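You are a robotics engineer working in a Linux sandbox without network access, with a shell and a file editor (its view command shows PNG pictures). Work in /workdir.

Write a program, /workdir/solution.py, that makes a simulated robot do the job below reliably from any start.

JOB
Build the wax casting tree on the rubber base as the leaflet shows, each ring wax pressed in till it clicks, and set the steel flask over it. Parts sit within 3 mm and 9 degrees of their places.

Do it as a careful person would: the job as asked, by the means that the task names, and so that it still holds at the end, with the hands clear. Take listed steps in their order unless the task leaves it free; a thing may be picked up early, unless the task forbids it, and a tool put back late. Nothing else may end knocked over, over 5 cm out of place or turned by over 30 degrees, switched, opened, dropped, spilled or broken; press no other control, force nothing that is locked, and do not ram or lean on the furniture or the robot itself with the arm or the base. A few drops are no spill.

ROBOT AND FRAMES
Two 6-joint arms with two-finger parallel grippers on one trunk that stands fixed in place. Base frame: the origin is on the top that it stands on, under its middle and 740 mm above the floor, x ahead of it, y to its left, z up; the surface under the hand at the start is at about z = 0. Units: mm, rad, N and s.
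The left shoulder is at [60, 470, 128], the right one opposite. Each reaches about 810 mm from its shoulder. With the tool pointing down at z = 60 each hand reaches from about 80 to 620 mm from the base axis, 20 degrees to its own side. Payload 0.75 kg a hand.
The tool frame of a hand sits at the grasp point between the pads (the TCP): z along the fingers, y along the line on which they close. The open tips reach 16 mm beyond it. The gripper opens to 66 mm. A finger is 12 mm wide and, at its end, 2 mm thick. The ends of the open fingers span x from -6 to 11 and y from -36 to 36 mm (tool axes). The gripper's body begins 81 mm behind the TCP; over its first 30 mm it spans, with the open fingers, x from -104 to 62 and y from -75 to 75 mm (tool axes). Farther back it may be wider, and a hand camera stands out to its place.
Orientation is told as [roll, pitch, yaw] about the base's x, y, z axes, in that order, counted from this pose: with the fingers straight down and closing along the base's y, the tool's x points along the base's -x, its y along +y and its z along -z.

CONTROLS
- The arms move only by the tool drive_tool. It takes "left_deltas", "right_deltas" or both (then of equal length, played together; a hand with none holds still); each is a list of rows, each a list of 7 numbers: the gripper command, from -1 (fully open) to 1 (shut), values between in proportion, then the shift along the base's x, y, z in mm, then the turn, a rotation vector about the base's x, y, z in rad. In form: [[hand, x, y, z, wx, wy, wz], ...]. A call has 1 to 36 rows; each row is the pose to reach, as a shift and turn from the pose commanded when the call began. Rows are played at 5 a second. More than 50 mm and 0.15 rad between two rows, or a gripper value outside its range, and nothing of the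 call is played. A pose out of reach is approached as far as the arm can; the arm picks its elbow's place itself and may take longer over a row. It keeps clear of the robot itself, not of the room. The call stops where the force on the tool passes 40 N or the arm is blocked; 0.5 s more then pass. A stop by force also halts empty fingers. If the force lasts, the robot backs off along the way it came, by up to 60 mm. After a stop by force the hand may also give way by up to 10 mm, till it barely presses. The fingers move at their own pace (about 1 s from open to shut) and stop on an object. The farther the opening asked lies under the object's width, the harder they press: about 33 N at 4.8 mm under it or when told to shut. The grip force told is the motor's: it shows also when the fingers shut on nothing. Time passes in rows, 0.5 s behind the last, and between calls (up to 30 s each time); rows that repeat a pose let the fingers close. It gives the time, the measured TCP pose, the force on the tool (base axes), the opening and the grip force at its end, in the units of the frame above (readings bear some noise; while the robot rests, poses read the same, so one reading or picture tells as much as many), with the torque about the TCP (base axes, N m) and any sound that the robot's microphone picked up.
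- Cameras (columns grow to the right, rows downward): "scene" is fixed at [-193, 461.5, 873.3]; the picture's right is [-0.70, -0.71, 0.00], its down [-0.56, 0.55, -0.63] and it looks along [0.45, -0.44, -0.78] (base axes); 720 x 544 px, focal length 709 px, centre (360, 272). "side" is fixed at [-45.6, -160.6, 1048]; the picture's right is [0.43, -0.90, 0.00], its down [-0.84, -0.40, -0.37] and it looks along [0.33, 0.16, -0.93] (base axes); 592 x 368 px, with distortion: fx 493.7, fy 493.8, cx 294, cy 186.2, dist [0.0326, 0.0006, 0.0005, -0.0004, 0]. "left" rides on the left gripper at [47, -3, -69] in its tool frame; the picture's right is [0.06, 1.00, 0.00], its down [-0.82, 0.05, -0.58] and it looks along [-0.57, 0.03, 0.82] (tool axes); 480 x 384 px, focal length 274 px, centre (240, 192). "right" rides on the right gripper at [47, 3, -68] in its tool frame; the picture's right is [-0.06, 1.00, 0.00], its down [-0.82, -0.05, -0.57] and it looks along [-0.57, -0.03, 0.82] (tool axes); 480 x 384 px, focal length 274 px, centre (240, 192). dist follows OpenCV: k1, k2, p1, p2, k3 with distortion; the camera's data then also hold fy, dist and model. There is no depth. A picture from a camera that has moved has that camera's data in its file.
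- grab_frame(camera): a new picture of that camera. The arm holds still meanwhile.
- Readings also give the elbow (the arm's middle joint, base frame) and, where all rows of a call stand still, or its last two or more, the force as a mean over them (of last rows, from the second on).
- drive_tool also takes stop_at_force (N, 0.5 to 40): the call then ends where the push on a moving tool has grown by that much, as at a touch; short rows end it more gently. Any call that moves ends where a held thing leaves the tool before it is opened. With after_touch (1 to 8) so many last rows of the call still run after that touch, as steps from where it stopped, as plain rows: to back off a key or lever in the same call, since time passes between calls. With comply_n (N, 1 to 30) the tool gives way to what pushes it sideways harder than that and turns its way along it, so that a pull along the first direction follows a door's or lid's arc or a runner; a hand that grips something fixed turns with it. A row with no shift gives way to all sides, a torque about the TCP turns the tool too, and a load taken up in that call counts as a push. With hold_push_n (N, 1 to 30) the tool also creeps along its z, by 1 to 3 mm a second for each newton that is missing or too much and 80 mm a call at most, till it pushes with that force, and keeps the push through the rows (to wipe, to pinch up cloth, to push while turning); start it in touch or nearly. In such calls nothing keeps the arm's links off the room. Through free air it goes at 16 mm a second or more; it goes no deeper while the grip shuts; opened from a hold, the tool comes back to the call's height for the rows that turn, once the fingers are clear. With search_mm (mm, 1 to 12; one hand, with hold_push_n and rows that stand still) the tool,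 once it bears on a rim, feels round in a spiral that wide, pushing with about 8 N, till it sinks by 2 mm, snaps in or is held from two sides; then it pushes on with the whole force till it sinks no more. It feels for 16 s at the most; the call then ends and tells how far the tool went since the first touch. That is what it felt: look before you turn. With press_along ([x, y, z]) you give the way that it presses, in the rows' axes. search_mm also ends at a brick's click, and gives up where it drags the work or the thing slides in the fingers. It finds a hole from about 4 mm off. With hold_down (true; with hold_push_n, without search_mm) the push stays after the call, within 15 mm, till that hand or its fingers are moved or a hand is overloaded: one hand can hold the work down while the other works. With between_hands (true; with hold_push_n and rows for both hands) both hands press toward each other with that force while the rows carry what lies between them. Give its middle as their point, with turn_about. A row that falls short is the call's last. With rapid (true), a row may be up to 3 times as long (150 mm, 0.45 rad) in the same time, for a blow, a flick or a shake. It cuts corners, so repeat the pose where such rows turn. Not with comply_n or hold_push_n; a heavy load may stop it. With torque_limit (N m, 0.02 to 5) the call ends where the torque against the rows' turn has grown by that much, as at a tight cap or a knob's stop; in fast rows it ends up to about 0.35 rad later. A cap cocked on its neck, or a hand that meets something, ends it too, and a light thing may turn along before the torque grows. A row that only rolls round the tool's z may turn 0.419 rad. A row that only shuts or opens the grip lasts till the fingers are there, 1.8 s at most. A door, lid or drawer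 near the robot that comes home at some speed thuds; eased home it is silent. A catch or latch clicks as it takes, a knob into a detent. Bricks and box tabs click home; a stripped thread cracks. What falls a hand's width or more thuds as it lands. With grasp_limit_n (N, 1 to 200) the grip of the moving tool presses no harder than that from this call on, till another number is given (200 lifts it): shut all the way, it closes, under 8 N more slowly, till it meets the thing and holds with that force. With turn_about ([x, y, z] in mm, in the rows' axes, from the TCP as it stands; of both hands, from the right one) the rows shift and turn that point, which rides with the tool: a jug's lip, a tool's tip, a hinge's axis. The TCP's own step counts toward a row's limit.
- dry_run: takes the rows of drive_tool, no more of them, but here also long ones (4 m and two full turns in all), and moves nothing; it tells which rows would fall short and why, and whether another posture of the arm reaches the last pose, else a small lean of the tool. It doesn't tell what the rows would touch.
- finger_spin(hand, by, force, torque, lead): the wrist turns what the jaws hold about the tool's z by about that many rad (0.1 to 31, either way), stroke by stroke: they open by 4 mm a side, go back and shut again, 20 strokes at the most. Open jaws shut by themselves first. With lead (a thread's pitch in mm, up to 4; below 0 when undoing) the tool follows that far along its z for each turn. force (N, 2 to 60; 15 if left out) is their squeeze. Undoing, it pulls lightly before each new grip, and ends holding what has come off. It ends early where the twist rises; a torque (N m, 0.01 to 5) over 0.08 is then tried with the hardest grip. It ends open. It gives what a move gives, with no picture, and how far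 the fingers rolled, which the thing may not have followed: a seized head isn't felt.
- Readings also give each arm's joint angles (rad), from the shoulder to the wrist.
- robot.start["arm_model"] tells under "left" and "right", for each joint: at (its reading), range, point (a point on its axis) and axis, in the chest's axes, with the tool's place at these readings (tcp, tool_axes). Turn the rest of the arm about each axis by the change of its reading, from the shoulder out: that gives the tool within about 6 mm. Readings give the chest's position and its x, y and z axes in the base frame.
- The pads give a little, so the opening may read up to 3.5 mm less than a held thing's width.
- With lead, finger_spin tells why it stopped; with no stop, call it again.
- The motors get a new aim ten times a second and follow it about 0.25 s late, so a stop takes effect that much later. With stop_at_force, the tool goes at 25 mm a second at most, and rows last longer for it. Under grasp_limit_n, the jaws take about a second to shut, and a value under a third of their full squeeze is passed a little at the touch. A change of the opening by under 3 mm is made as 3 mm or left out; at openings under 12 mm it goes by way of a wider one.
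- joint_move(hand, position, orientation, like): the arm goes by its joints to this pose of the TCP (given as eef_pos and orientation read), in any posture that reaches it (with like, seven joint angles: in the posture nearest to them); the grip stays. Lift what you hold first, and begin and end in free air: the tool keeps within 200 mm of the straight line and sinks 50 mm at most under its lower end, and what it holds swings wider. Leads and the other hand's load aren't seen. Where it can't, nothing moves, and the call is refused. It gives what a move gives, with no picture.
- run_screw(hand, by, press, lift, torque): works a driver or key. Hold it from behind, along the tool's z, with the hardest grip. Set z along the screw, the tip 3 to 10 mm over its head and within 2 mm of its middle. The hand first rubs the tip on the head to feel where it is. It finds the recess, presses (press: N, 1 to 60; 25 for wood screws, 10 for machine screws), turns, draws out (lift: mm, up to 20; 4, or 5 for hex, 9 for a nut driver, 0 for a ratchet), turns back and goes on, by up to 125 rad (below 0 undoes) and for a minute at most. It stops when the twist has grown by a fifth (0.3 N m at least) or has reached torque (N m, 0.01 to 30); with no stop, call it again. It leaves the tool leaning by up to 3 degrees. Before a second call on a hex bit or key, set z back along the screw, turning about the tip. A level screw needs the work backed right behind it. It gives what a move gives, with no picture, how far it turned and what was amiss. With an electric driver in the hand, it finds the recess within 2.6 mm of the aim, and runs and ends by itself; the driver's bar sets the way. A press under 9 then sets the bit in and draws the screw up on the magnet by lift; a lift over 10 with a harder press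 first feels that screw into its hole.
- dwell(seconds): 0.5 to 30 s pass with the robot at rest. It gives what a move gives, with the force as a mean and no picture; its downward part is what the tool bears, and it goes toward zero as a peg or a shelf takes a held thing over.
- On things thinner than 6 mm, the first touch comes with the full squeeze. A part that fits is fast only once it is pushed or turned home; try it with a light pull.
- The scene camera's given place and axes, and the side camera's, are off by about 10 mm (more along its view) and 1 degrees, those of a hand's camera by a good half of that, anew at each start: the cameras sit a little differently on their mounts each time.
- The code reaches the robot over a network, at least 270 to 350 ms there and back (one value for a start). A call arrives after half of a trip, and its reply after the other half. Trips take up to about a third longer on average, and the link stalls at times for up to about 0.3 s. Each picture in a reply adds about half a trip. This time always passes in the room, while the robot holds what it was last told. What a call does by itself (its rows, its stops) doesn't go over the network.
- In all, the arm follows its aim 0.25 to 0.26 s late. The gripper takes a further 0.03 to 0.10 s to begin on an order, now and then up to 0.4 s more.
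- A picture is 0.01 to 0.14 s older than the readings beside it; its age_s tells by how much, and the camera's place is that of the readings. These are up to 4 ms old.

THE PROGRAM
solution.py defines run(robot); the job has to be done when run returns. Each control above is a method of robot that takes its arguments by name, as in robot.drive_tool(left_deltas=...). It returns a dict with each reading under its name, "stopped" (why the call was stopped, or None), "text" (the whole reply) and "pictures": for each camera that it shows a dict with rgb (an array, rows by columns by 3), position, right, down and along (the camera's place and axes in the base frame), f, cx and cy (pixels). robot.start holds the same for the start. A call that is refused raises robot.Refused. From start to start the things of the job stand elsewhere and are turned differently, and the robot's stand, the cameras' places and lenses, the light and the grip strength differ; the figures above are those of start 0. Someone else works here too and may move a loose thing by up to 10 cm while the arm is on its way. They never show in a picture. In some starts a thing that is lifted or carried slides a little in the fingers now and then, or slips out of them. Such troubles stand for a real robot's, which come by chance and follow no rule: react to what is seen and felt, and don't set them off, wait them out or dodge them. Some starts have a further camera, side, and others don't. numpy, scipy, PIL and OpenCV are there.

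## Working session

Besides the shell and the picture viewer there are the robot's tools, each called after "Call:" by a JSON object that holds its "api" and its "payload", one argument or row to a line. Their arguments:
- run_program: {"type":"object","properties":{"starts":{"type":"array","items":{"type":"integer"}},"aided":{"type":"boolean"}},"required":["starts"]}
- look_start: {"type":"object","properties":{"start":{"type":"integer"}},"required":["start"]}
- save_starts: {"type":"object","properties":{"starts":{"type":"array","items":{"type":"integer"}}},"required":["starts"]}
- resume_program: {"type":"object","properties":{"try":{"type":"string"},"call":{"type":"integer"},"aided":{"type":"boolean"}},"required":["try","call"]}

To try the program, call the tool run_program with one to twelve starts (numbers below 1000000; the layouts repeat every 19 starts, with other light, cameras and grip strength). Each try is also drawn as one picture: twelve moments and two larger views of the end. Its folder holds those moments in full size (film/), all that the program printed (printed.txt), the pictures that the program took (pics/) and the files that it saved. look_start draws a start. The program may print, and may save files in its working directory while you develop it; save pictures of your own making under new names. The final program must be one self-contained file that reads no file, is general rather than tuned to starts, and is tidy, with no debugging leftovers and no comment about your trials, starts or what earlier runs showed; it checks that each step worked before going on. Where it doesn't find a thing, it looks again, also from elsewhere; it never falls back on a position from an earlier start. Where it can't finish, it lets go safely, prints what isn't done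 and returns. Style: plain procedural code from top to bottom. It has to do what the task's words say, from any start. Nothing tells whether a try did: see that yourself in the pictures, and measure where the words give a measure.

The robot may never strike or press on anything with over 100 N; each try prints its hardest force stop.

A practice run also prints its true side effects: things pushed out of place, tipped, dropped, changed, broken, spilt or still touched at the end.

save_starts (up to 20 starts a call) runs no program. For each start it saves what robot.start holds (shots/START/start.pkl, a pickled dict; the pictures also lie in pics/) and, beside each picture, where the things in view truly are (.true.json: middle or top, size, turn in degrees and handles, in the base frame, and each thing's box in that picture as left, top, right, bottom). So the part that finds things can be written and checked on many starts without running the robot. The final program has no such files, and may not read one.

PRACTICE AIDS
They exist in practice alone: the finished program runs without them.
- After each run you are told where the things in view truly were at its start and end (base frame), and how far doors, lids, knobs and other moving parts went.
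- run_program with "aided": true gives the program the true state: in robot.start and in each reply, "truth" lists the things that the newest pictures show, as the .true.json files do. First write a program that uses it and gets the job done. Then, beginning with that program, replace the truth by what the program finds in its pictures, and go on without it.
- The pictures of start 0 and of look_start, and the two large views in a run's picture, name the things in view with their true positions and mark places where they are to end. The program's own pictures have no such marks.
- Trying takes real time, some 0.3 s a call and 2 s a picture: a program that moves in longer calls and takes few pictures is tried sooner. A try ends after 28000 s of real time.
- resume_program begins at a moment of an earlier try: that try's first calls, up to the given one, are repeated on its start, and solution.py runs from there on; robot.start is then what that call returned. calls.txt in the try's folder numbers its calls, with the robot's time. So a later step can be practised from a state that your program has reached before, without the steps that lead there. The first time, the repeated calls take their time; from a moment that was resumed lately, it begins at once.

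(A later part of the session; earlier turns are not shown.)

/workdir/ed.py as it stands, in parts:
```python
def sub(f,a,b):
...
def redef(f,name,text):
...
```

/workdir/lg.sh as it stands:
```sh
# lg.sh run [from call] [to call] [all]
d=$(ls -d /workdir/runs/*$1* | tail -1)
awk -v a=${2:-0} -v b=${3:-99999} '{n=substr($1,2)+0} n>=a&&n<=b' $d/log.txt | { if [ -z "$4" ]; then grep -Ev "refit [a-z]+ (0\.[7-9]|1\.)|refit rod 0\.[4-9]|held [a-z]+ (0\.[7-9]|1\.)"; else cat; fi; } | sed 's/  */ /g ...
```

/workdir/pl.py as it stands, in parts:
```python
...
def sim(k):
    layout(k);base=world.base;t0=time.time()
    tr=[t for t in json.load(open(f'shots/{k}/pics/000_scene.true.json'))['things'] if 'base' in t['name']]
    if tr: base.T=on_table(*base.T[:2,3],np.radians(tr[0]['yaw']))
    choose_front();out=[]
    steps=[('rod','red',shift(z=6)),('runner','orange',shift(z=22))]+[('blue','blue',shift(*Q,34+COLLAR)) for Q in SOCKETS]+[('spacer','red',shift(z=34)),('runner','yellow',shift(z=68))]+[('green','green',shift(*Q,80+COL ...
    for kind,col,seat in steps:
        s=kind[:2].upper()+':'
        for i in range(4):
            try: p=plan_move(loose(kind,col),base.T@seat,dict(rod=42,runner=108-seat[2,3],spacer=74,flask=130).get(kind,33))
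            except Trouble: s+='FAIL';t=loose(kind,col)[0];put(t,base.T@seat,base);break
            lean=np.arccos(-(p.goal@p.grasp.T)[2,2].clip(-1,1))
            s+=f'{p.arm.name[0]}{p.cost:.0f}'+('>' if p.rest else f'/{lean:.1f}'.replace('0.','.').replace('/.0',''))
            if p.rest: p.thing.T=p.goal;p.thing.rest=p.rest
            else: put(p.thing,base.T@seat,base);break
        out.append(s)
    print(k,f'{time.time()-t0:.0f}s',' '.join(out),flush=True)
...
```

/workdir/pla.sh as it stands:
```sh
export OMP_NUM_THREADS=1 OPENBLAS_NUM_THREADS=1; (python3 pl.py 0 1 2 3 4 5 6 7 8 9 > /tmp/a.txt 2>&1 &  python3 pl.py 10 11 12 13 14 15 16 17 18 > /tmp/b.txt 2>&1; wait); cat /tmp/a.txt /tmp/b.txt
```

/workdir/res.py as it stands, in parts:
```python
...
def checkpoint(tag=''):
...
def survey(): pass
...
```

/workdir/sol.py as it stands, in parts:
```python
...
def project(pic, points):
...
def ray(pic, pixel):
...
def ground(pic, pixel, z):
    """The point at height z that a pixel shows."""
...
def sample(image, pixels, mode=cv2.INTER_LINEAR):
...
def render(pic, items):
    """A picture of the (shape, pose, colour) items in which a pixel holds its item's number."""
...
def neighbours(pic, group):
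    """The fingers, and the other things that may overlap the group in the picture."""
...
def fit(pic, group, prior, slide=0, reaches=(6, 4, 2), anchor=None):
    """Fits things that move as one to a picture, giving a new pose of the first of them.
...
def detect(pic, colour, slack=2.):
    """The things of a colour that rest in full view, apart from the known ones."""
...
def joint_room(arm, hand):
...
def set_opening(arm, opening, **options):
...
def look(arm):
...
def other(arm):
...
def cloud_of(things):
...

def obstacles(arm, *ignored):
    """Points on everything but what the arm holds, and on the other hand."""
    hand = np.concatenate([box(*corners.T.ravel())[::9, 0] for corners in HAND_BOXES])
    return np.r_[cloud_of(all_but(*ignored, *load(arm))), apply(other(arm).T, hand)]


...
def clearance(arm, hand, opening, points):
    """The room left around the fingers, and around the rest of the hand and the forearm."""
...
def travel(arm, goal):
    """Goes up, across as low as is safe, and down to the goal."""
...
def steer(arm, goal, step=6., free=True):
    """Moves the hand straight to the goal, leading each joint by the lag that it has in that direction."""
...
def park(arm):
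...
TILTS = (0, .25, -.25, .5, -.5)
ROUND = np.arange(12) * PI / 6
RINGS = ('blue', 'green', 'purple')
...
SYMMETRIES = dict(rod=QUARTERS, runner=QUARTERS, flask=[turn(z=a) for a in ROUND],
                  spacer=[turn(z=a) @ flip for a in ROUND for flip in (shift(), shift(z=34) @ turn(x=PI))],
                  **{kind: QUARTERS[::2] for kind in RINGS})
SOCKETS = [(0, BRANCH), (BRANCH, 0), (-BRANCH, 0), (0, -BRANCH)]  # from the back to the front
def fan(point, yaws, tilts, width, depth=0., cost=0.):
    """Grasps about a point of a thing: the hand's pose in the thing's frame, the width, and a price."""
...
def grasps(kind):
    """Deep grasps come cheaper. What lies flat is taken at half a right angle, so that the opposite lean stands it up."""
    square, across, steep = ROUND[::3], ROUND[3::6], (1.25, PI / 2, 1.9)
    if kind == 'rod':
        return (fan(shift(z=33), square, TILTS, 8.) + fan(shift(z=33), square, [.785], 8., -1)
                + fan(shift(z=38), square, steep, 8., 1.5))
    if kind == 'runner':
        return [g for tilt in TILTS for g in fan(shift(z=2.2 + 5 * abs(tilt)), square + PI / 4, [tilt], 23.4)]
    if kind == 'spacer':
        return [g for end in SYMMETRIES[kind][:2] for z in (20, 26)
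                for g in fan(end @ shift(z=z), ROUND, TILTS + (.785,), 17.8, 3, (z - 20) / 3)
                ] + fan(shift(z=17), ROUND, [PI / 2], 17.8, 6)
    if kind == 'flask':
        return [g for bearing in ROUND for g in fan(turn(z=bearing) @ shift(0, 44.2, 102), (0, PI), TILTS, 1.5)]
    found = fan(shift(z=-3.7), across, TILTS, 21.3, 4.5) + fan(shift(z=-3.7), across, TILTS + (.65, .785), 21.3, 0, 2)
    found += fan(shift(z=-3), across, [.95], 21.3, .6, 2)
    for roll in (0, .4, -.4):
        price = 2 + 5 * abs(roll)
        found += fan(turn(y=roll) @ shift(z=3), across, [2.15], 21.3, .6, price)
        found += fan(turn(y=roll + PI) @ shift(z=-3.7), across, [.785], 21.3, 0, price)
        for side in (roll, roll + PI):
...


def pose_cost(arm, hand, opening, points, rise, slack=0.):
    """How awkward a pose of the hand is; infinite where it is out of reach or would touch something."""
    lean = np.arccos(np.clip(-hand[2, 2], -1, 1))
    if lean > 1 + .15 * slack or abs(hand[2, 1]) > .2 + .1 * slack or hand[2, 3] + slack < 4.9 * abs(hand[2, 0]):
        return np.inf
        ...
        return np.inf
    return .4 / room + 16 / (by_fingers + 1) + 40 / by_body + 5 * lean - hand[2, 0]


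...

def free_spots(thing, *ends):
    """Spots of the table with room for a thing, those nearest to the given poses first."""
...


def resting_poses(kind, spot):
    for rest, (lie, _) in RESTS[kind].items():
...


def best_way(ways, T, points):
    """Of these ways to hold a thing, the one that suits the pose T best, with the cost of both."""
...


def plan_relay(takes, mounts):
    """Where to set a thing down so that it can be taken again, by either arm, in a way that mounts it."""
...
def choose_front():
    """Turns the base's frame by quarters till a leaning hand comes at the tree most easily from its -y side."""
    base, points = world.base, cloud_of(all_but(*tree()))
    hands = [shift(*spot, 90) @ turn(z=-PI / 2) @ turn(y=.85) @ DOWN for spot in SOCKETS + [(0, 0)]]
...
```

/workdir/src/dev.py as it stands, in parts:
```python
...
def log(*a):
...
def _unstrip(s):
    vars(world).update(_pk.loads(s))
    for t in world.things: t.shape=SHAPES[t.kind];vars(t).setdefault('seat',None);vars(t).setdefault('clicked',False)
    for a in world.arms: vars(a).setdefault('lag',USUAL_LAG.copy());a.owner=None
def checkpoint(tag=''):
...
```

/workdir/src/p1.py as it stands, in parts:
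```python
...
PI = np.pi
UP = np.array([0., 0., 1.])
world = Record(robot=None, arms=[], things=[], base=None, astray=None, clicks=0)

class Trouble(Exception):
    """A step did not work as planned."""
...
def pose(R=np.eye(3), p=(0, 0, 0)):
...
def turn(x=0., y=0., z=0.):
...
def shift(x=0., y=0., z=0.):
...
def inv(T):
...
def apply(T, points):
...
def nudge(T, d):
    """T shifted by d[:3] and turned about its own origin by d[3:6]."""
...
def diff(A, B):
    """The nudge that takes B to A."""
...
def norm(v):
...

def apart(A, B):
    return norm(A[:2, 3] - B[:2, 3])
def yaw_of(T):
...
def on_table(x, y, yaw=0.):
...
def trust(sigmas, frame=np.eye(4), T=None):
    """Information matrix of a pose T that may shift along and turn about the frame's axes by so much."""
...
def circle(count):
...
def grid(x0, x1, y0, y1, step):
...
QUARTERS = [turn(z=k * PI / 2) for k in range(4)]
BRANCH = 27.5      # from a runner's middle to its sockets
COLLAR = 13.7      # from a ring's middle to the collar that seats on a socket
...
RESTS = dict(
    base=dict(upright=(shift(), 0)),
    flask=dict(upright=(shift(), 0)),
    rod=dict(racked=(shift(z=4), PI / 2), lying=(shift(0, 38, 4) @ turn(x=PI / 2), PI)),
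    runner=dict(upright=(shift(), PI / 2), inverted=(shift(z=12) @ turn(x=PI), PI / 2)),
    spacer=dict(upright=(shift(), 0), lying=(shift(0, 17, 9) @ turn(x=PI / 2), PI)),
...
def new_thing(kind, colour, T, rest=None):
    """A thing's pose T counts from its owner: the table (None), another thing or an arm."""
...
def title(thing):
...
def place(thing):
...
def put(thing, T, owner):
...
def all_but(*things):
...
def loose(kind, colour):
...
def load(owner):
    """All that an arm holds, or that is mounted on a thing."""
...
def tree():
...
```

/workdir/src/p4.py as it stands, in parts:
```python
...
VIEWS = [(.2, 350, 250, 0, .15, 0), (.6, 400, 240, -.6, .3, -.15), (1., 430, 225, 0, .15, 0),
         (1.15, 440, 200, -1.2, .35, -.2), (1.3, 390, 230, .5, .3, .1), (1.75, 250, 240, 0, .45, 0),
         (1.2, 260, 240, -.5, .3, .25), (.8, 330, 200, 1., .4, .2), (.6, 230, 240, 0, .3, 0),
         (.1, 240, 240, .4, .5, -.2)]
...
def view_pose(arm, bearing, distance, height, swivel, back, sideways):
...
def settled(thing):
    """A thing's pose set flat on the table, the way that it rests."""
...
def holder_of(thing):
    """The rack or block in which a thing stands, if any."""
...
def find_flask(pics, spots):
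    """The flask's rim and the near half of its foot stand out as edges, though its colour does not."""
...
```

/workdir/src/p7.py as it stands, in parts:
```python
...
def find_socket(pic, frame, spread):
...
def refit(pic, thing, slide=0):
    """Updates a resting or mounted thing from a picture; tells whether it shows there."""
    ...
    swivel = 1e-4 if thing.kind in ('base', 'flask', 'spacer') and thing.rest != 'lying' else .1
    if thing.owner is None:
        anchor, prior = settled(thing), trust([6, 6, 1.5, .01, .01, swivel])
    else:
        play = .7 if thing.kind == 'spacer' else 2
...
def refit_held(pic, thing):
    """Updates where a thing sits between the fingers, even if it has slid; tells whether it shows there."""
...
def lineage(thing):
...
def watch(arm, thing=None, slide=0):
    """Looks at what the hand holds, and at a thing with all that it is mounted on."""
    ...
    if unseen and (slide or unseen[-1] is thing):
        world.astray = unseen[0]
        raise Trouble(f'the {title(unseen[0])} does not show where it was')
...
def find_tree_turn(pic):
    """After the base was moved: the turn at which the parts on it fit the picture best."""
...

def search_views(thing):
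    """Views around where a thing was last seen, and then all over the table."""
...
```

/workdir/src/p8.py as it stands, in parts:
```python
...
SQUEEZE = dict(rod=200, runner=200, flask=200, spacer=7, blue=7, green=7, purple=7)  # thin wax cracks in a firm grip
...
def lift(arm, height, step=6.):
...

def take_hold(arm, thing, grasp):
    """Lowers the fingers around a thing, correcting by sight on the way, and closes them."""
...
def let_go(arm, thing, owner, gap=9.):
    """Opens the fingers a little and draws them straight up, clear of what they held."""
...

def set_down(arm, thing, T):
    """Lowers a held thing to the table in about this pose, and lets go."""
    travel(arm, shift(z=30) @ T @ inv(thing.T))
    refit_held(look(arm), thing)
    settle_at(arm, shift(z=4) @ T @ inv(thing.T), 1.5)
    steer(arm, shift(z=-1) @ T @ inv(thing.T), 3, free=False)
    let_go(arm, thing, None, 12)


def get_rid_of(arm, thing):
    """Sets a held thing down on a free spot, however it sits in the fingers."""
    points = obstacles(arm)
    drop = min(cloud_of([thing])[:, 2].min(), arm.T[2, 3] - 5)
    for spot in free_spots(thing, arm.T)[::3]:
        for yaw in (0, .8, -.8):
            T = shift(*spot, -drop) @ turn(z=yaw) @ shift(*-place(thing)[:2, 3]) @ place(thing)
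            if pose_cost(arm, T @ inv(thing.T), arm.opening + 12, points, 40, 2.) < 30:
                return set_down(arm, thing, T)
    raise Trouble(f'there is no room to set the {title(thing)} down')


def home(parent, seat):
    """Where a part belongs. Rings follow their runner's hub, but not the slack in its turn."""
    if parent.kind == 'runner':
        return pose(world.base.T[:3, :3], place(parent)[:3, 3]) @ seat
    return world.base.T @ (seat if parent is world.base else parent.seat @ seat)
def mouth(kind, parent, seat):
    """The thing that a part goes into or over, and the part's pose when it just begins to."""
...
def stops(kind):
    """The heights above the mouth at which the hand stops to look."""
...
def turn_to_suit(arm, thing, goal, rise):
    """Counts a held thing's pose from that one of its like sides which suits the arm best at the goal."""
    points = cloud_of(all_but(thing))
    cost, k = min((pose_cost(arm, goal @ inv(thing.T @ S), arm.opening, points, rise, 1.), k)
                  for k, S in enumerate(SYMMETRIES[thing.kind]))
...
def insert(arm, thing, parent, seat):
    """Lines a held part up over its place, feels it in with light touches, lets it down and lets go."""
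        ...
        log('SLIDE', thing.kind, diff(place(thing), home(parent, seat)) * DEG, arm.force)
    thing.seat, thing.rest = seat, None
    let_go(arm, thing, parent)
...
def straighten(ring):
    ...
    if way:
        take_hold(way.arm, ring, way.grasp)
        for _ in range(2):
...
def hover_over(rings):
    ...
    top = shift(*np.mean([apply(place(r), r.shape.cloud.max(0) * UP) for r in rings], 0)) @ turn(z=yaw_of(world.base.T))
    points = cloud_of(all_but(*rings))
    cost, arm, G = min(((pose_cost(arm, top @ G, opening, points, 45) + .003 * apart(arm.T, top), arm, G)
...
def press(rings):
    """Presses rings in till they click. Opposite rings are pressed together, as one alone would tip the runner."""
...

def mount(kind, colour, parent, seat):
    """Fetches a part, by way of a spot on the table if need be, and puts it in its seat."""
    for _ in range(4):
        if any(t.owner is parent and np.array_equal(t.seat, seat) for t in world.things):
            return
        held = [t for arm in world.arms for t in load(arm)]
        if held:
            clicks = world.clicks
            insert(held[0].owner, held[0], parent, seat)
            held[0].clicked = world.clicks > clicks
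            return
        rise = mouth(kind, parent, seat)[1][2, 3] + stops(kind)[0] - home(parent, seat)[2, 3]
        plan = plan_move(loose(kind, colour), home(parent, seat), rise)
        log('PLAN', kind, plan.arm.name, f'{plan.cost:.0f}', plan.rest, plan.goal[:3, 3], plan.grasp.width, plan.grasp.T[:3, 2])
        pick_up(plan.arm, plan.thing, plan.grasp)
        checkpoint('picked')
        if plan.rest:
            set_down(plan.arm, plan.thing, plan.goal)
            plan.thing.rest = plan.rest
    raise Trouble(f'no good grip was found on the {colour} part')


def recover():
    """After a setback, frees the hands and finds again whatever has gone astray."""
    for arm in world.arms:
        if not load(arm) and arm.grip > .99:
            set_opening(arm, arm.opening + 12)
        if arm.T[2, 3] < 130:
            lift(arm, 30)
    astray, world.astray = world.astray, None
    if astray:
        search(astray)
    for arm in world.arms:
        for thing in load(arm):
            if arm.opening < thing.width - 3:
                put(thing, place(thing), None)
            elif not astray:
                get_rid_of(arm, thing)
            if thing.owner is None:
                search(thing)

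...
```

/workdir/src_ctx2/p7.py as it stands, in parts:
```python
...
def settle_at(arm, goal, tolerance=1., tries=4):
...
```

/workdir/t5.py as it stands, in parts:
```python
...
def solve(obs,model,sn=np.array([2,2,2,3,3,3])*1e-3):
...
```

View /workdir/pics/m.png

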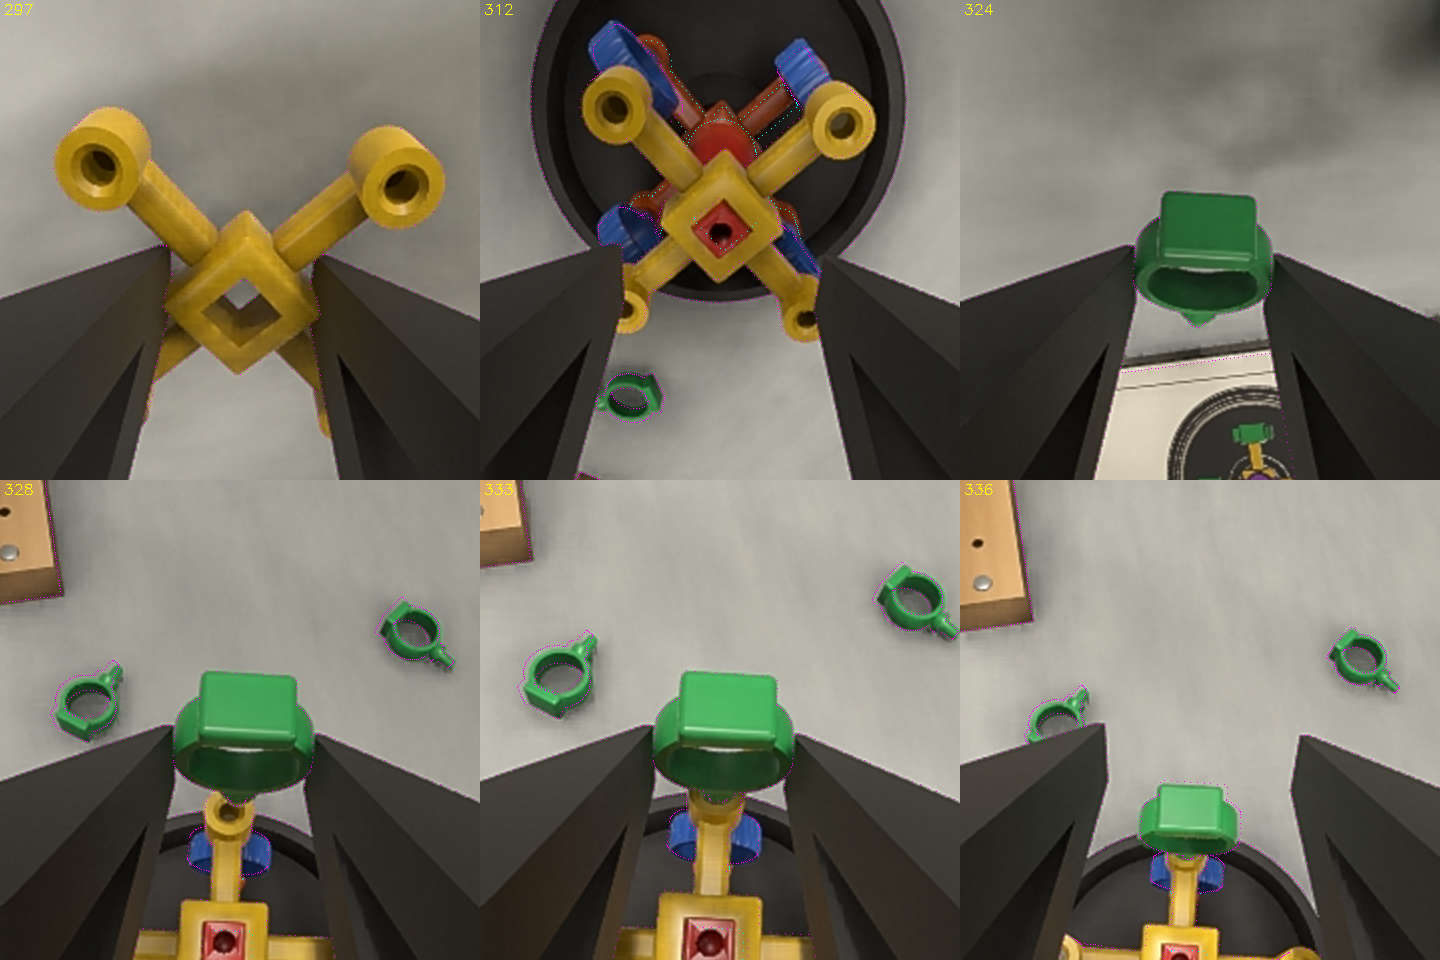

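```bash
cd /workdir; cat > /tmp/e.py <<'EOF'
from ed import *
sub('p6',"""        return [g for tilt in TILTS for g in fan(shift(z=2.2 + 5 * abs(tilt)), square + PI / 4, [tilt], 23.4)]
""","""        found = [g for tilt in TILTS for g in fan(shift(z=2.2 + 5 * abs(tilt)), square + PI / 4, [tilt], 23.4)]
        for socket in [quarter @ shift(BRANCH, 0, 6) for quarter in QUARTERS]:
            found += fan(socket, ROUND[[0, 1, 5, 6, 7, 11]], TILTS + (.8, -.8), 10.2, 2.5, 14)
            found += fan(socket @ turn(x=PI), (0, PI), (.95, -.95), 10.2, 1, 14)
            found += fan(socket @ turn(x=PI), (0, PI), (0, .5, -.5, 1.5, -1.5, 2, -2), 10.2, 2.5, 40)
        return found
""")
sub('p6',"""    if lean > 1 + .15 * slack or abs(hand[2, 1]) > .2 + .1 * slack or hand[2, 3] + slack < 4.9 * abs(hand[2, 0]):""",
"""    if lean > 1 + .15 * slack or hand[2, 3] + slack < abs(hand[2, :2]) @ [4.9, opening / 2]:""")
sub('p6',"+ 5 * lean - hand[2, 0]","+ 5 * lean - hand[2, 0] + 8 * abs(hand[2, 1])")
for f in ('options','resting_poses','best_way','plan_relay'): redef('p6',f,'')
sub('p6','def free_spots(','''def surroundings(spot, *ignored):
    """Points on the things around a spot, thinned out with distance."""
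    points = cloud_of(all_but(*ignored))
    return np.r_[points[norm(points[:, :2] - spot) < 70], points[::7]]


def options(thing, poses, margin, rise, slack=0.):
    """The ways in which an arm can hold a thing at one of the poses, the least awkward first."""
    points, found = surroundings(poses[0][:2, 3], thing), []
    for grasp in grasps(thing.kind):
        for arm in world.arms:
            cost, k = min((pose_cost(arm, T @ grasp.T, grasp.width + margin, points, rise, slack), k)
                          for k, T in enumerate(poses))
            if cost < np.inf:
                found.append(Record(cost=cost + grasp.cost, arm=arm, grasp=grasp, thing=thing, goal=poses[k],
                                    opening=grasp.width + margin, exit=UP, rest=None))
    return sorted(found, key=lambda way: way.cost)


def ways_to_take(thing, slack):
    """The options for picking a thing up, each with a direction in which it and the hand come clear."""
    points, body, found = surroundings(thing.T[:2, 3], thing), cloud_of([thing]), []
    exits = [(0, UP)]
    if not thing.rest:
        near = cKDTree(points)
        exits = sorted(((sum(near.query(body + s * way)[0].min() < 2.5 for s in range(8, 60, 4)) - way[2], way)
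                        for way in np.r_[[UP], .6 * circle(12) + .8 * UP, .8 * circle(12) + .6 * UP]), key=first)
    for way in options(thing, [thing.T], 12 - 4 * slack, 35, slack):
        for price, way.exit in exits[:12]:
            if all(pose_cost(way.arm, shift(*s * way.exit) @ thing.T @ way.grasp.T, way.opening, points, 0, slack)
                   < np.inf for s in (8, 20, 35)):
                way.cost += 4 * price
                found.append(way)
                break
    return found


def free_spots(''')
sub('p1',"def apart(","def first(row):\n    return row[0]\n\n\ndef apart(")
redef('p6','plan_move','''
def good_rests(kind):
    """The ways to leave a thing on the table, as (name, pose) with each of its like sides up."""
    found = {}
    for rest, (lie, _) in RESTS[kind].items():
        if rest == ('lying' if kind in RINGS + ('rod',) else 'upright'):
            found.update({tuple((lie @ S)[2].round(2)): (rest, lie @ S) for S in SYMMETRIES[kind]})
    return list(found.values())


def best_way(ways, T, points):
    """Of these ways to hold a thing, the one that suits the pose T best, with the cost of both."""
    return min(((w.cost + pose_cost(w.arm, T @ w.grasp.T, w.grasp.width + 12, points, 35), w) for w in ways), key=first)


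def plan_relay(takes, mounts):
    """Where to set a thing down so that it can be taken again, by either arm, in a way that mounts it."""
    thing, plans = takes[0].thing, []
    reach = 560 + 44 * (thing.kind == 'flask')
    for rest, lie in good_rests(thing.kind):
        now, later = ([w for w in ways if (lie @ w.grasp.T)[2, 2] < -.54][:30] for ways in (takes, mounts))
        spots = [spot for spot in free_spots(thing, thing.T, world.base.T)
                 if all(any(norm(spot - w.arm.shoulder[:2]) < reach for w in ways) for ways in (now, later))]
        for spot in spots[:12] + spots[12:200:8]:
            points = surroundings(spot, thing)
            for T in [on_table(*spot, yaw) @ lie for yaw in ROUND]:
                price = best_way(later, T, points)[0]
                if price < min((plan.cost for plan in plans), default=np.inf):
                    cost, way = best_way(now, T, points)
                    plans.append(Record(**{**vars(way), 'cost': cost + price, 'goal': T, 'rest': rest}))
    return plans


def plan_move(things, seat, rise):
    """The best next move for one of these things: to the seat, to a resting pose, or else just into the open."""
    for slack in (0, .5, 1):
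        plans, choices = [], []
        for thing in things:
            takes = ways_to_take(thing, slack)
            mounts = options(thing, [seat @ S for S in SYMMETRIES[thing.kind]], 0, rise, slack)
            mounts = [way for way in mounts if way.grasp.cost < 10]
            for take in takes:
                plans += [Record(**{**vars(take), 'cost': take.cost + way.cost, 'goal': seat}) for way in mounts
                          if way.arm is take.arm and np.array_equal(way.grasp.T, take.grasp.T)]
                if thing.rest in (None, 'inverted'):
                    plans.append(Record(**{**vars(take), 'cost': take.cost + 40, 'goal': None}))
            if takes and mounts:
                choices.append((takes, mounts))
        for takes, mounts in choices:
            if min((plan.cost for plan in plans), default=np.inf) > takes[0].cost + mounts[0].cost + 16:
                plans += plan_relay(takes, mounts)
        if min((plan.cost for plan in plans), default=np.inf) < np.inf:
            return min(plans, key=lambda plan: plan.cost)
    raise Trouble(f'neither arm can bring the {title(things[0])} to its place')
''')
sub('p6',"cloud_of(all_but(*tree()))","surroundings(world.base.T[:2, 3], *tree())")
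sub('p1',"rod=dict(racked=(shift(z=4), PI / 2), lying","rod=dict(racked=(shift(z=4), PI / 2), upright=(shift(), PI / 2), lying")
sub('p1',"astray=None","astray=[]")
sub('pl.py',"if p.rest: p.thing.T=p.goal;p.thing.rest=p.rest","if p.rest: p.thing.T=p.goal;come_to_rest(p.thing)")

# ---- p7: search
for f in ('search_views','search'): redef('p7',f,'')
sub('p7',"""    if thing.owner is None:
        anchor, prior = settled(thing), trust([6, 6, 1.5, .01, .01, swivel])
""","""    if thing.rest:
        anchor, prior = settled(thing), trust([6, 6, 1.5, .01, .01, swivel])
    elif thing.owner is None:
        anchor, prior = thing.T, trust([2, 2, 1, .05, .05, .05])
""")
sub('p7',"world.astray = unseen[0]","world.astray.append(unseen[0])")
open('src/p7.py','a').write('''

# ---------------------------------------------------------------- searching

def come_to_rest(thing):
    """Names the way in which a loose thing rests; one that is propped on something gets no name."""
    thing.rest = None
    for rest, (lie, _) in RESTS[thing.kind].items():
        for S in SYMMETRIES[thing.kind]:
            guess = new_thing(thing.kind, thing.colour, thing.T @ S, rest)
            if (norm(guess.T[2, :3] - lie[2, :3]) < .14 and abs(guess.T[2, 3] - lie[2, 3]) < 3.5
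                    and (rest != 'racked' or holder_of(guess)) and apart(guess.T, world.base.T) > 52):
                thing.T, thing.rest = settled(guess), rest
                return


def look_from(arm, view):
    park(other(arm))
    travel(arm, view)
    if not load(arm) and arm.opening < 60:
        set_opening(arm, 66)
    return look(arm)


def views_around(point, count):
    """Poses from which one hand sees a point from near by, and from sides as different as can be."""
    arm, views = min(world.arms, key=lambda a: norm(a.shoulder - point) + .1 * norm(a.T[:3, 3] - point)), []
    points = surroundings(point[:2], *load(arm))
    for grasp in fan(shift(*point), ROUND, (0, .35, -.7), 0):
        for distance in (60, 90, 120, 150):
            hand = grasp.T @ shift(z=-distance)
            if hand[2, 3] > 75 and joint_room(arm, hand) > .05 and min(clearance(arm, hand, 66, points)) > 22:
                views.append((hand, apply(hand, arm.camera[:3, 3]) - point))
                break
    chosen = sorted(views, key=lambda view: norm(diff(view[0], arm.T)[3:]))[:1]
    while 0 < len(chosen) < count:
        chosen.append(min(views, key=lambda v: max(v[1] @ c[1] / norm(c[1]) for c in chosen) / norm(v[1])))
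    return [(arm, hand) for hand, _ in chosen]


def stray_pixels(pic, thing):
    """Where a picture shows a thing's colour and no other known thing accounts for it."""
    known = [t for t in all_but(thing) if not any(t is u for u in world.astray)]
    labels = render(pic, [(t.shape, place(t), t.colour) for t in known])
    alike = np.isin(labels, [k + 1 for k, t in enumerate(known) if t.colour == thing.colour or t.kind == 'leaflet'])
    stray = (pic.masks[thing.colour] > .5) & (cv2.dilate(alike.astype(np.uint8), np.ones((7, 7))) == 0)
    return cv2.morphologyEx(stray.astype(np.uint8), cv2.MORPH_OPEN, np.ones((2, 2)))


def fit_views(pics, thing):
    """Fits a thing's whole pose to several pictures; tells how well it explains them."""
    prior = trust([6, 6, 6, .25, .25, .25])
    for reaches in ((7, 5), (4, 3), (2,)):
        fits = [fit(pic, [thing], prior, 0, reaches) for pic in pics]
        pull = sum((f.info + prior / 9) @ diff(f.T, thing.T) for f in fits)
        thing.T = nudge(thing.T, np.linalg.solve(sum(f.info + prior / 9 for f in fits), pull))
    drawn = np.array([render(pic, [(thing.shape, thing.T, thing.colour)] + neighbours(pic, [thing])) == 1
                      for pic in pics])
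    right = (drawn & [pic.masks[thing.colour] > .5 for pic in pics]).sum()
    overlap = right / ((drawn | [pic.stray for pic in pics]).sum() + 1)
    return (overlap + sum(f.score * f.length for f in fits) / (sum(f.length for f in fits) + 20)) / 2


def make_out(pics, thing, point):
    """The pose, however it is turned, in which a thing near the point explains the pictures; or None."""
    shape = thing.shape
    for margin in (45, 12):
        rays = []
        for pic in pics:
            middle, distance = project(pic, point), norm(point - pic.T[:3, 3])
            near = norm(np.indices(pic.luma.shape).T.swapaxes(0, 1) - middle[::-1]) * distance / pic.f
            pic.stray = (stray_pixels(pic, thing) > 0) & (near < shape.radius + margin)
            if pic.stray.sum() > 40:
                way = ray(pic, np.argwhere(pic.stray).mean(0)[::-1])
                rays.append((pic, (np.eye(3) - np.outer(way, way) / (way @ way)) * pic.stray.sum() * distance ** 2))
        if len(rays) < 2:
            return None
        point = np.linalg.lstsq(sum(A for _, A in rays), sum(A @ pic.T[:3, 3] for pic, A in rays), rcond=None)[0]
    random = np.random.default_rng(0)
    area = norm(np.cross(shape.quads[:, 2] - shape.quads[:, 0], shape.quads[:, 3] - shape.quads[:, 1]))
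    body = random.choice(shape.centres, 110, p=area / area.sum())
    turns, misfit = Rotation.random(2500, random).as_matrix(), 0
    for pic, _ in rays:
        pixels = project(pic, (body - body.mean(0)) @ turns.swapaxes(1, 2) + point).astype(np.float32)
        seen = random.choice(np.argwhere(pic.stray)[:, ::-1], 40).astype(np.float32)
        gap = cv2.distanceTransform((pic.masks[thing.colour] < .5).astype(np.uint8), cv2.DIST_L2, 3)
        misfit += np.minimum(sample(gap, pixels), 5).mean(1) + np.mean([norm(pixels - s).min(1) for s in seen], 0)
    guesses = []
    for R in turns[np.argsort(misfit)[[*range(12), *range(12, 60, 4)]]]:
        thing.T = pose(R, point - R @ body.mean(0))
        guesses.append((fit_views(pics, thing), thing.T))
    thing.T = max(guesses, key=first)[1]
    merit = fit_views(pics, thing)
    log('make_out', thing.kind, point, f'{merit:.2f}', np.sort([g[0] for g in guesses])[::-3], thing.T[:3, 3], thing.T[2, :3])
    return thing.T if merit > .55 else None


def inspect(thing, point):
    """Looks at a spot from all sides; if the thing lies there, notes how, and tells so."""
    pics, before = [look_from(*view) for view in views_around(point, 4)], thing.T
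    if make_out(pics, thing, point) is None:
        thing.T = before
        return False
    if thing.kind == 'rod':  # only its socket tells its ends apart
        thing.T = max((thing.T, thing.T @ shift(z=76) @ turn(x=PI)), key=lambda T: max(
            [find_socket(pic, T @ shift(z=76), 1)[1] for pic in pics if apply(inv(T), pic.T[:3, 3])[2] > 100] or [.2]))
    come_to_rest(thing)
    return True


def recognise_again(pics, thing):
    """Takes over the pose of such a thing if the newest picture shows one that rests free; tells whether it does."""
    world.things = all_but(thing)
    if thing.kind == 'flask':
        found = [find_flask(pics[-4:], grid(-40, 600, -520, 520, 5))] if len(pics) > 2 else []
    else:
        near = cKDTree(cloud_of(all_but(*world.astray))[:, :2])
        found = [t for t in detect(pics[-1], thing.colour) if t.kind == 'base' or t.merit > .78 and t.kind != 'rod'
                 and t.rest != 'racked' and near.query(cloud_of([t])[:, :2])[0].min() > 6]
    world.things.append(thing)
    found = [t for t in found if t and t.kind == thing.kind]
    if found:
        match = min(found, key=lambda t: apart(t.T, thing.T))
        keep_turn = turn(z=yaw_of(thing.T) - yaw_of(match.T)) if thing.kind == 'base' else shift()
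        thing.T, thing.rest = settled(match) @ keep_turn, match.rest
    return bool(found)


def search(thing):
    """Finds a thing again that is not where it was thought to be: first near by, then all over the table."""
    last = apply(place(thing), thing.shape.middle)
    if thing.owner:
        for view in views_around(last, 4):
            pic = look_from(*view)
            if [refit(pic, t, 8) for t in lineage(thing)][-1]:
                return
        put(thing, place(thing), None)
        world.astray += [t for t in load(thing) if not t.clicked]
    arm = min(world.arms, key=lambda a: norm(a.T[:2, 3] - last[:2]))
    x, y, _ = last - arm.shoulder
    views = [(arm, view_pose(arm, aside - arm.side * np.arctan2(y, x), np.clip(np.hypot(x, y) + out, 220, 490),
                             180, swivel, .1, 0))
             for aside, out, swivel in ((0, 30, 0), (-.15, -30, 1), (.15, -30, -1), (0, -70, 0))]
    views += [(a, view_pose(a, *view) @ turn(z=swivel))
              for swivel in (.3, -.3) for a in (arm, other(arm)) for view in VIEWS]
    pics, inspected = [], []
    for view in views:
        pics = pics[-3:] + [look_from(*view)]
        if recognise_again(pics, thing):
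            if thing is world.base and load(thing):
                find_tree_turn(pics[-1])
            return log('FOUND', thing.kind, thing.rest, thing.T[:3, 3])
        if thing.kind not in ('base', 'flask'):
            stray = stray_pixels(pics[-1], thing)
            count, blobs, _, centres = cv2.connectedComponentsWithStats(cv2.dilate(stray, np.ones((7, 7))))
            for k in range(1, count):
                spot = ground(pics[-1], centres[k], 15)
                area = stray[blobs == k].sum() * (norm(spot - pics[-1].T[:3, 3]) / pics[-1].f) ** 2
                if (area > .2 * thing.shape.radius ** 2 and -100 < spot[0] < 620 and abs(spot[1]) < 560
                        and sum(norm(spot - s) < 40 for s in inspected) < 2):
                    inspected.append(spot)
                    if inspect(thing, spot):
                        return log('FOUND', thing.kind, thing.rest, thing.T[:3, 3])
    raise Trouble(f'the {title(thing)} is nowhere to be seen')


''')

# ---- p8
redef('p8','take_hold','''
def take_hold(way):
    """Lowers the fingers around a thing, correcting by sight on the way, and closes them."""
    def hand(distance):
        return shift(*distance * way.exit) @ place(thing) @ grasp.T

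    arm, thing, grasp = way.arm, way.thing, way.grasp
    top = ((cloud_of([thing]) - hand(0)[:3, 3]) @ way.exit).max()
    park(other(arm))
    set_opening(arm, way.opening)
    travel(arm, hand(top + 32))
    for distance, slide, tolerance in ((top + 11, 25, 2), (4, 0, 1.2), (0, 0, .9)):
        watch(arm, thing, slide)
        settle_at(arm, hand(distance), tolerance)
    for _ in range(4):
        set_opening(arm, 0, grasp_limit_n=SQUEEZE[thing.kind])
        if arm.opening < grasp.width + 1:
            break
        lift(arm, .7)
    log('gripped', thing.kind, arm.opening, arm.reply[arm.name + '_finger_force'], diff(inv(arm.T) @ hand(0), np.eye(4)) * DEG)
    if not -2.5 < arm.opening - grasp.width < 1.5:
        raise Trouble(f'the fingers did not close on the {title(thing)}')
''')
redef('p8','pick_up','''
def pick_up(way):
    arm, thing = way.arm, way.thing
    take_hold(way)
    offset = diff(inv(arm.T) @ thing.T @ way.grasp.T, np.eye(4)) * [1, 0, 1, 0, 1, 0]  # the fingers centre the rest
    thing.T = thing.gripped = nudge(np.eye(4), offset) @ inv(way.grasp.T)
    thing.owner, thing.rest, thing.width = arm, None, arm.opening
    steer(arm, shift(*32 * way.exit / way.exit[2]) @ arm.T, free=False)
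    watch(arm)
''')
redef('p8','set_down','''
def set_down(arm, thing, T):
    """Lowers a held thing to the table in about this pose, and lets go."""
    travel(arm, shift(z=30) @ T @ inv(thing.T))
    refit_held(look(arm), thing)
    settle_at(arm, shift(z=4) @ T @ inv(thing.T), 1.5)
    steer(arm, shift(z=-1) @ T @ inv(thing.T), 3, free=False)
    let_go(arm, thing, None, 12)
    thing.T = T
    come_to_rest(thing)
    if not thing.rest:
        search(thing)
''')
redef('p8','get_rid_of','''
def get_rid_of(arm, thing):
    """Sets a held thing down on a free spot, as near to a good resting pose as the hand can turn it."""
    for spot in free_spots(thing, arm.T)[::3]:
        points, found = surroundings(spot, thing), []
        for grasp in fan(shift(), ROUND, np.linspace(-1.1, 1.1, 23), 0):
            T = grasp.T @ thing.T
            body = apply(T, thing.shape.cloud)
            T = shift(*spot - body.mean(0)[:2], -min(body[:, 2].min(), -4)) @ T
            tilt = min(norm(T[2, :3] - lie[2, :3]) for _, lie in good_rests(thing.kind))
            found.append((pose_cost(arm, T @ inv(thing.T), arm.opening + 12, points, 35, .8) + 50 * tilt, tilt, T))
        cost, _, T = min(found, key=first)
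        if cost < 20 + 50 * min(tilt for _, tilt, _ in found):
            return set_down(arm, thing, T)
    raise Trouble(f'there is no room to set the {title(thing)} down')
''')
sub('p8',"take_hold(way.arm, ring, way.grasp)","take_hold(way)")
sub('p8',"points = cloud_of(all_but(thing))\n    cost, k","points = surroundings(goal[:2, 3], thing)\n    cost, k")
sub('p8',"points = cloud_of(all_but(*rings))","points = surroundings(top[:2, 3], *rings)")
sub('p8',"thing.seat, thing.rest = seat, None","thing.seat = seat")
s=open('src/p8.py').read();s=s[:s.index('def mount(')]+'''def mount(kind, colour, parent, seat):
    """Fetches a part, by way of a spot on the table if need be, and puts it in its seat."""
    if any(t.owner is parent and np.array_equal(t.seat, seat) for t in world.things):
        return
    for _ in range(6):
        for arm in world.arms:
            for thing in load(arm)[:1]:
                if (thing.kind, thing.colour) == (kind, colour):
                    clicks = world.clicks
                    insert(arm, thing, parent, seat)
                    thing.clicked = world.clicks > clicks
                    return checkpoint('mounted')
                get_rid_of(arm, thing)
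        rise = mouth(kind, parent, seat)[1][2, 3] + stops(kind)[0] - home(parent, seat)[2, 3]
        plan = plan_move(loose(kind, colour), home(parent, seat), rise)
        log('PLAN', kind, plan.arm.name, f'{plan.cost:.0f}', plan.rest, plan.goal is not None and plan.goal[:3, 3], plan.grasp.width, plan.grasp.T[:3, 2], plan.exit)
        pick_up(plan)
        checkpoint('picked')
        if plan.rest:
            set_down(plan.arm, plan.thing, plan.goal)
        elif plan.goal is None:
            get_rid_of(plan.arm, plan.thing)
    raise Trouble(f'no good grip was found on the {colour} part')


def part(kind, colour):
    return next(t for t in world.things if (t.kind, t.colour) == (kind, colour))


def build_tree():
    """Does those of the leaflet's steps that are not yet done, in their order."""
    base, rod = world.base, part('rod', 'red')
    mount('rod', 'red', base, shift(z=6))
    if len(tree()) < 3:
        choose_front()
    for colour, ring_colour, height in (('orange', 'blue', 22), ('yellow', 'green', 68)):
        if colour == 'yellow':
            mount('spacer', 'red', rod, shift(z=28))
        mount('runner', colour, base, shift(z=height))
        runner = part('runner', colour)
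        for socket in SOCKETS:
            mount(ring_colour, ring_colour, runner, shift(*socket, 12 + COLLAR))
        for axis in (0, 1):
            press([ring for ring in load(runner) if ring.seat[axis, 3]])
    mount('purple', 'purple', rod, shift(z=76 + COLLAR))
    press([part('purple', 'purple')])
    mount('flask', 'steel', base, shift(z=5))


def recover():
    """After a setback, frees the hands and finds again whatever has gone astray."""
    for arm in world.arms:
        for thing in load(arm)[:1]:
            if arm.opening < thing.width - 3 or 'left the tool' in str(arm.reply['stopped']):
                put(thing, place(thing), None)
                world.astray.append(thing)
        if not load(arm) and arm.grip > .99:
            set_opening(arm, arm.opening + 12)
        if arm.T[2, 3] < 130:
            lift(arm, 30)
    for arm in world.arms:
        if load(arm) and not world.astray:
            get_rid_of(arm, load(arm)[0])
    while world.astray:
        search(world.astray[0])
        del world.astray[0]


def run(robot):
    world.robot = robot
    survey()
    world.base = part('base', 'black')
    checkpoint('survey')
    setbacks = []
    while len(setbacks) < 30 and setbacks.count(len(tree()) + world.clicks) < 6:
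        try:
            if setbacks:
                recover()
            build_tree()
            break
        except Trouble as trouble:
            print(f'Setback: {trouble}.')
            log('SETBACK', trouble)
            checkpoint('setback')
            setbacks.append(len(tree()) + world.clicks)
    for arm in world.arms:
        park(arm)
'''
open('src/p8.py','w').write(s)
sub('p5',"cloud_of(all_but(*ignored, *load(arm)))","cloud_of(all_but(*world.astray, *load(arm)) + tree())")
sub('p5',"def obstacles(arm, *ignored):","def obstacles(arm):")
sub('dev',"    vars(world).update(_pk.loads(s))\n","    vars(world).update(_pk.loads(s))\n    if not isinstance(world.astray,list): world.astray=[]\n")
EOF
PYTHONPATH=. python3 /tmp/e.py; python3 res.py 027 363 400; (bash pla.sh > /tmp/pla.txt 2>&1 &)
```

```text
027_start0 363
```

Call:
{"api": "resume_program", "payload": {
  "try": "027_start0",
  "call": 363,
  "aided": true
}}

```text
start 0: the program ran to its end; ended at 1014 s after 200 calls; force stops 0; side effects: tree signet0 is still touched; tree dome is still touched; picture: runs/028_start0/film.png
truly, at the start (base frame, mm): rubber sprue base middle [222.0, 23.0, 11.0], turned -16.0 degrees; red sprue rod middle [360.0, 120.0, 42.0], turned -90.0 degrees; orange wax runner middle [100.0, 189.0, 6.0], turned 65.0 degrees; red wax spacer middle [405.0, -145.0, 17.0], turned 177.0 degrees; yellow wax runner middle [442.0, 409.0, 6.0], turned -158.0 degrees; steel casting flask middle [372.0, -364.0, 60.0], turned -162.0 degrees; blue ring wax middle [270.0, 310.0, 25.0], turned 0.0 degrees; blue ring wax middle [270.0, 270.0, 25.0], turned 0.0 degrees; blue ring wax middle [270.0, 230.0, 25.0], turned 0.0 degrees; blue ring wax middle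 [270.0, 190.0, 25.0], turned 0.0 degrees; green ring wax middle [247.0, -87.0, 4.0], turned 140.0 degrees; green ring wax middle [416.0, -50.0, 4.0], turned -109.0 degrees; green ring wax middle [116.0, -90.0, 4.0], turned 36.0 degrees; green ring wax middle [407.0, 3.0, 4.0], turned -64.0 degrees; purple ring wax middle [311.0, -221.0, 5.0], turned -68.0 degrees; casting leaflet middle [586.0, 73.0, 133.0], turned -84.0 degrees
truly, at the end (base frame, mm): rubber sprue base middle [222.0, 20.0, 11.0], turned -15.0 degrees; red sprue rod middle [222.0, 16.0, 44.0], turned 75.0 degrees; orange wax runner middle [222.0, 18.0, 28.0], turned -15.0 degrees; red wax spacer middle [222.0, 15.0, 51.0], turned -159.0 degrees; yellow wax runner middle [223.0, 12.0, 75.0], turned 166.0 degrees; steel casting flask middle [372.0, -364.0, 60.0], turned -162.0 degrees; blue ring wax middle [229.0, 45.0, 44.0], turned -16.0 degrees; blue ring wax middle [249.0, 11.0, 42.0], turned -13.0 degrees; blue ring wax middle [195.0, 25.0, 43.0], turned 164.0 degrees; blue ring wax middle [215.0, -9.0, 42.0], turned -15.0 degrees; green ring wax middle [229.0, 39.0, 88.0], turned -12.0 degrees; green ring wax middle [216.0, -14.0, 92.0], turned -15.0 degrees; green ring wax middle [249.0, 6.0, 92.0], turned -11.0 degrees; green ring wax middle [196.0, 20.0, 88.0], turned -12.0 degrees; purple ring wax middle [225.0, 18.0, 112.0], turned -14.0 degrees; casting leaflet middle [586.0, 73.0, 133.0], turned -84.0 degrees
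Setback: the red rod does not show where it was.
```

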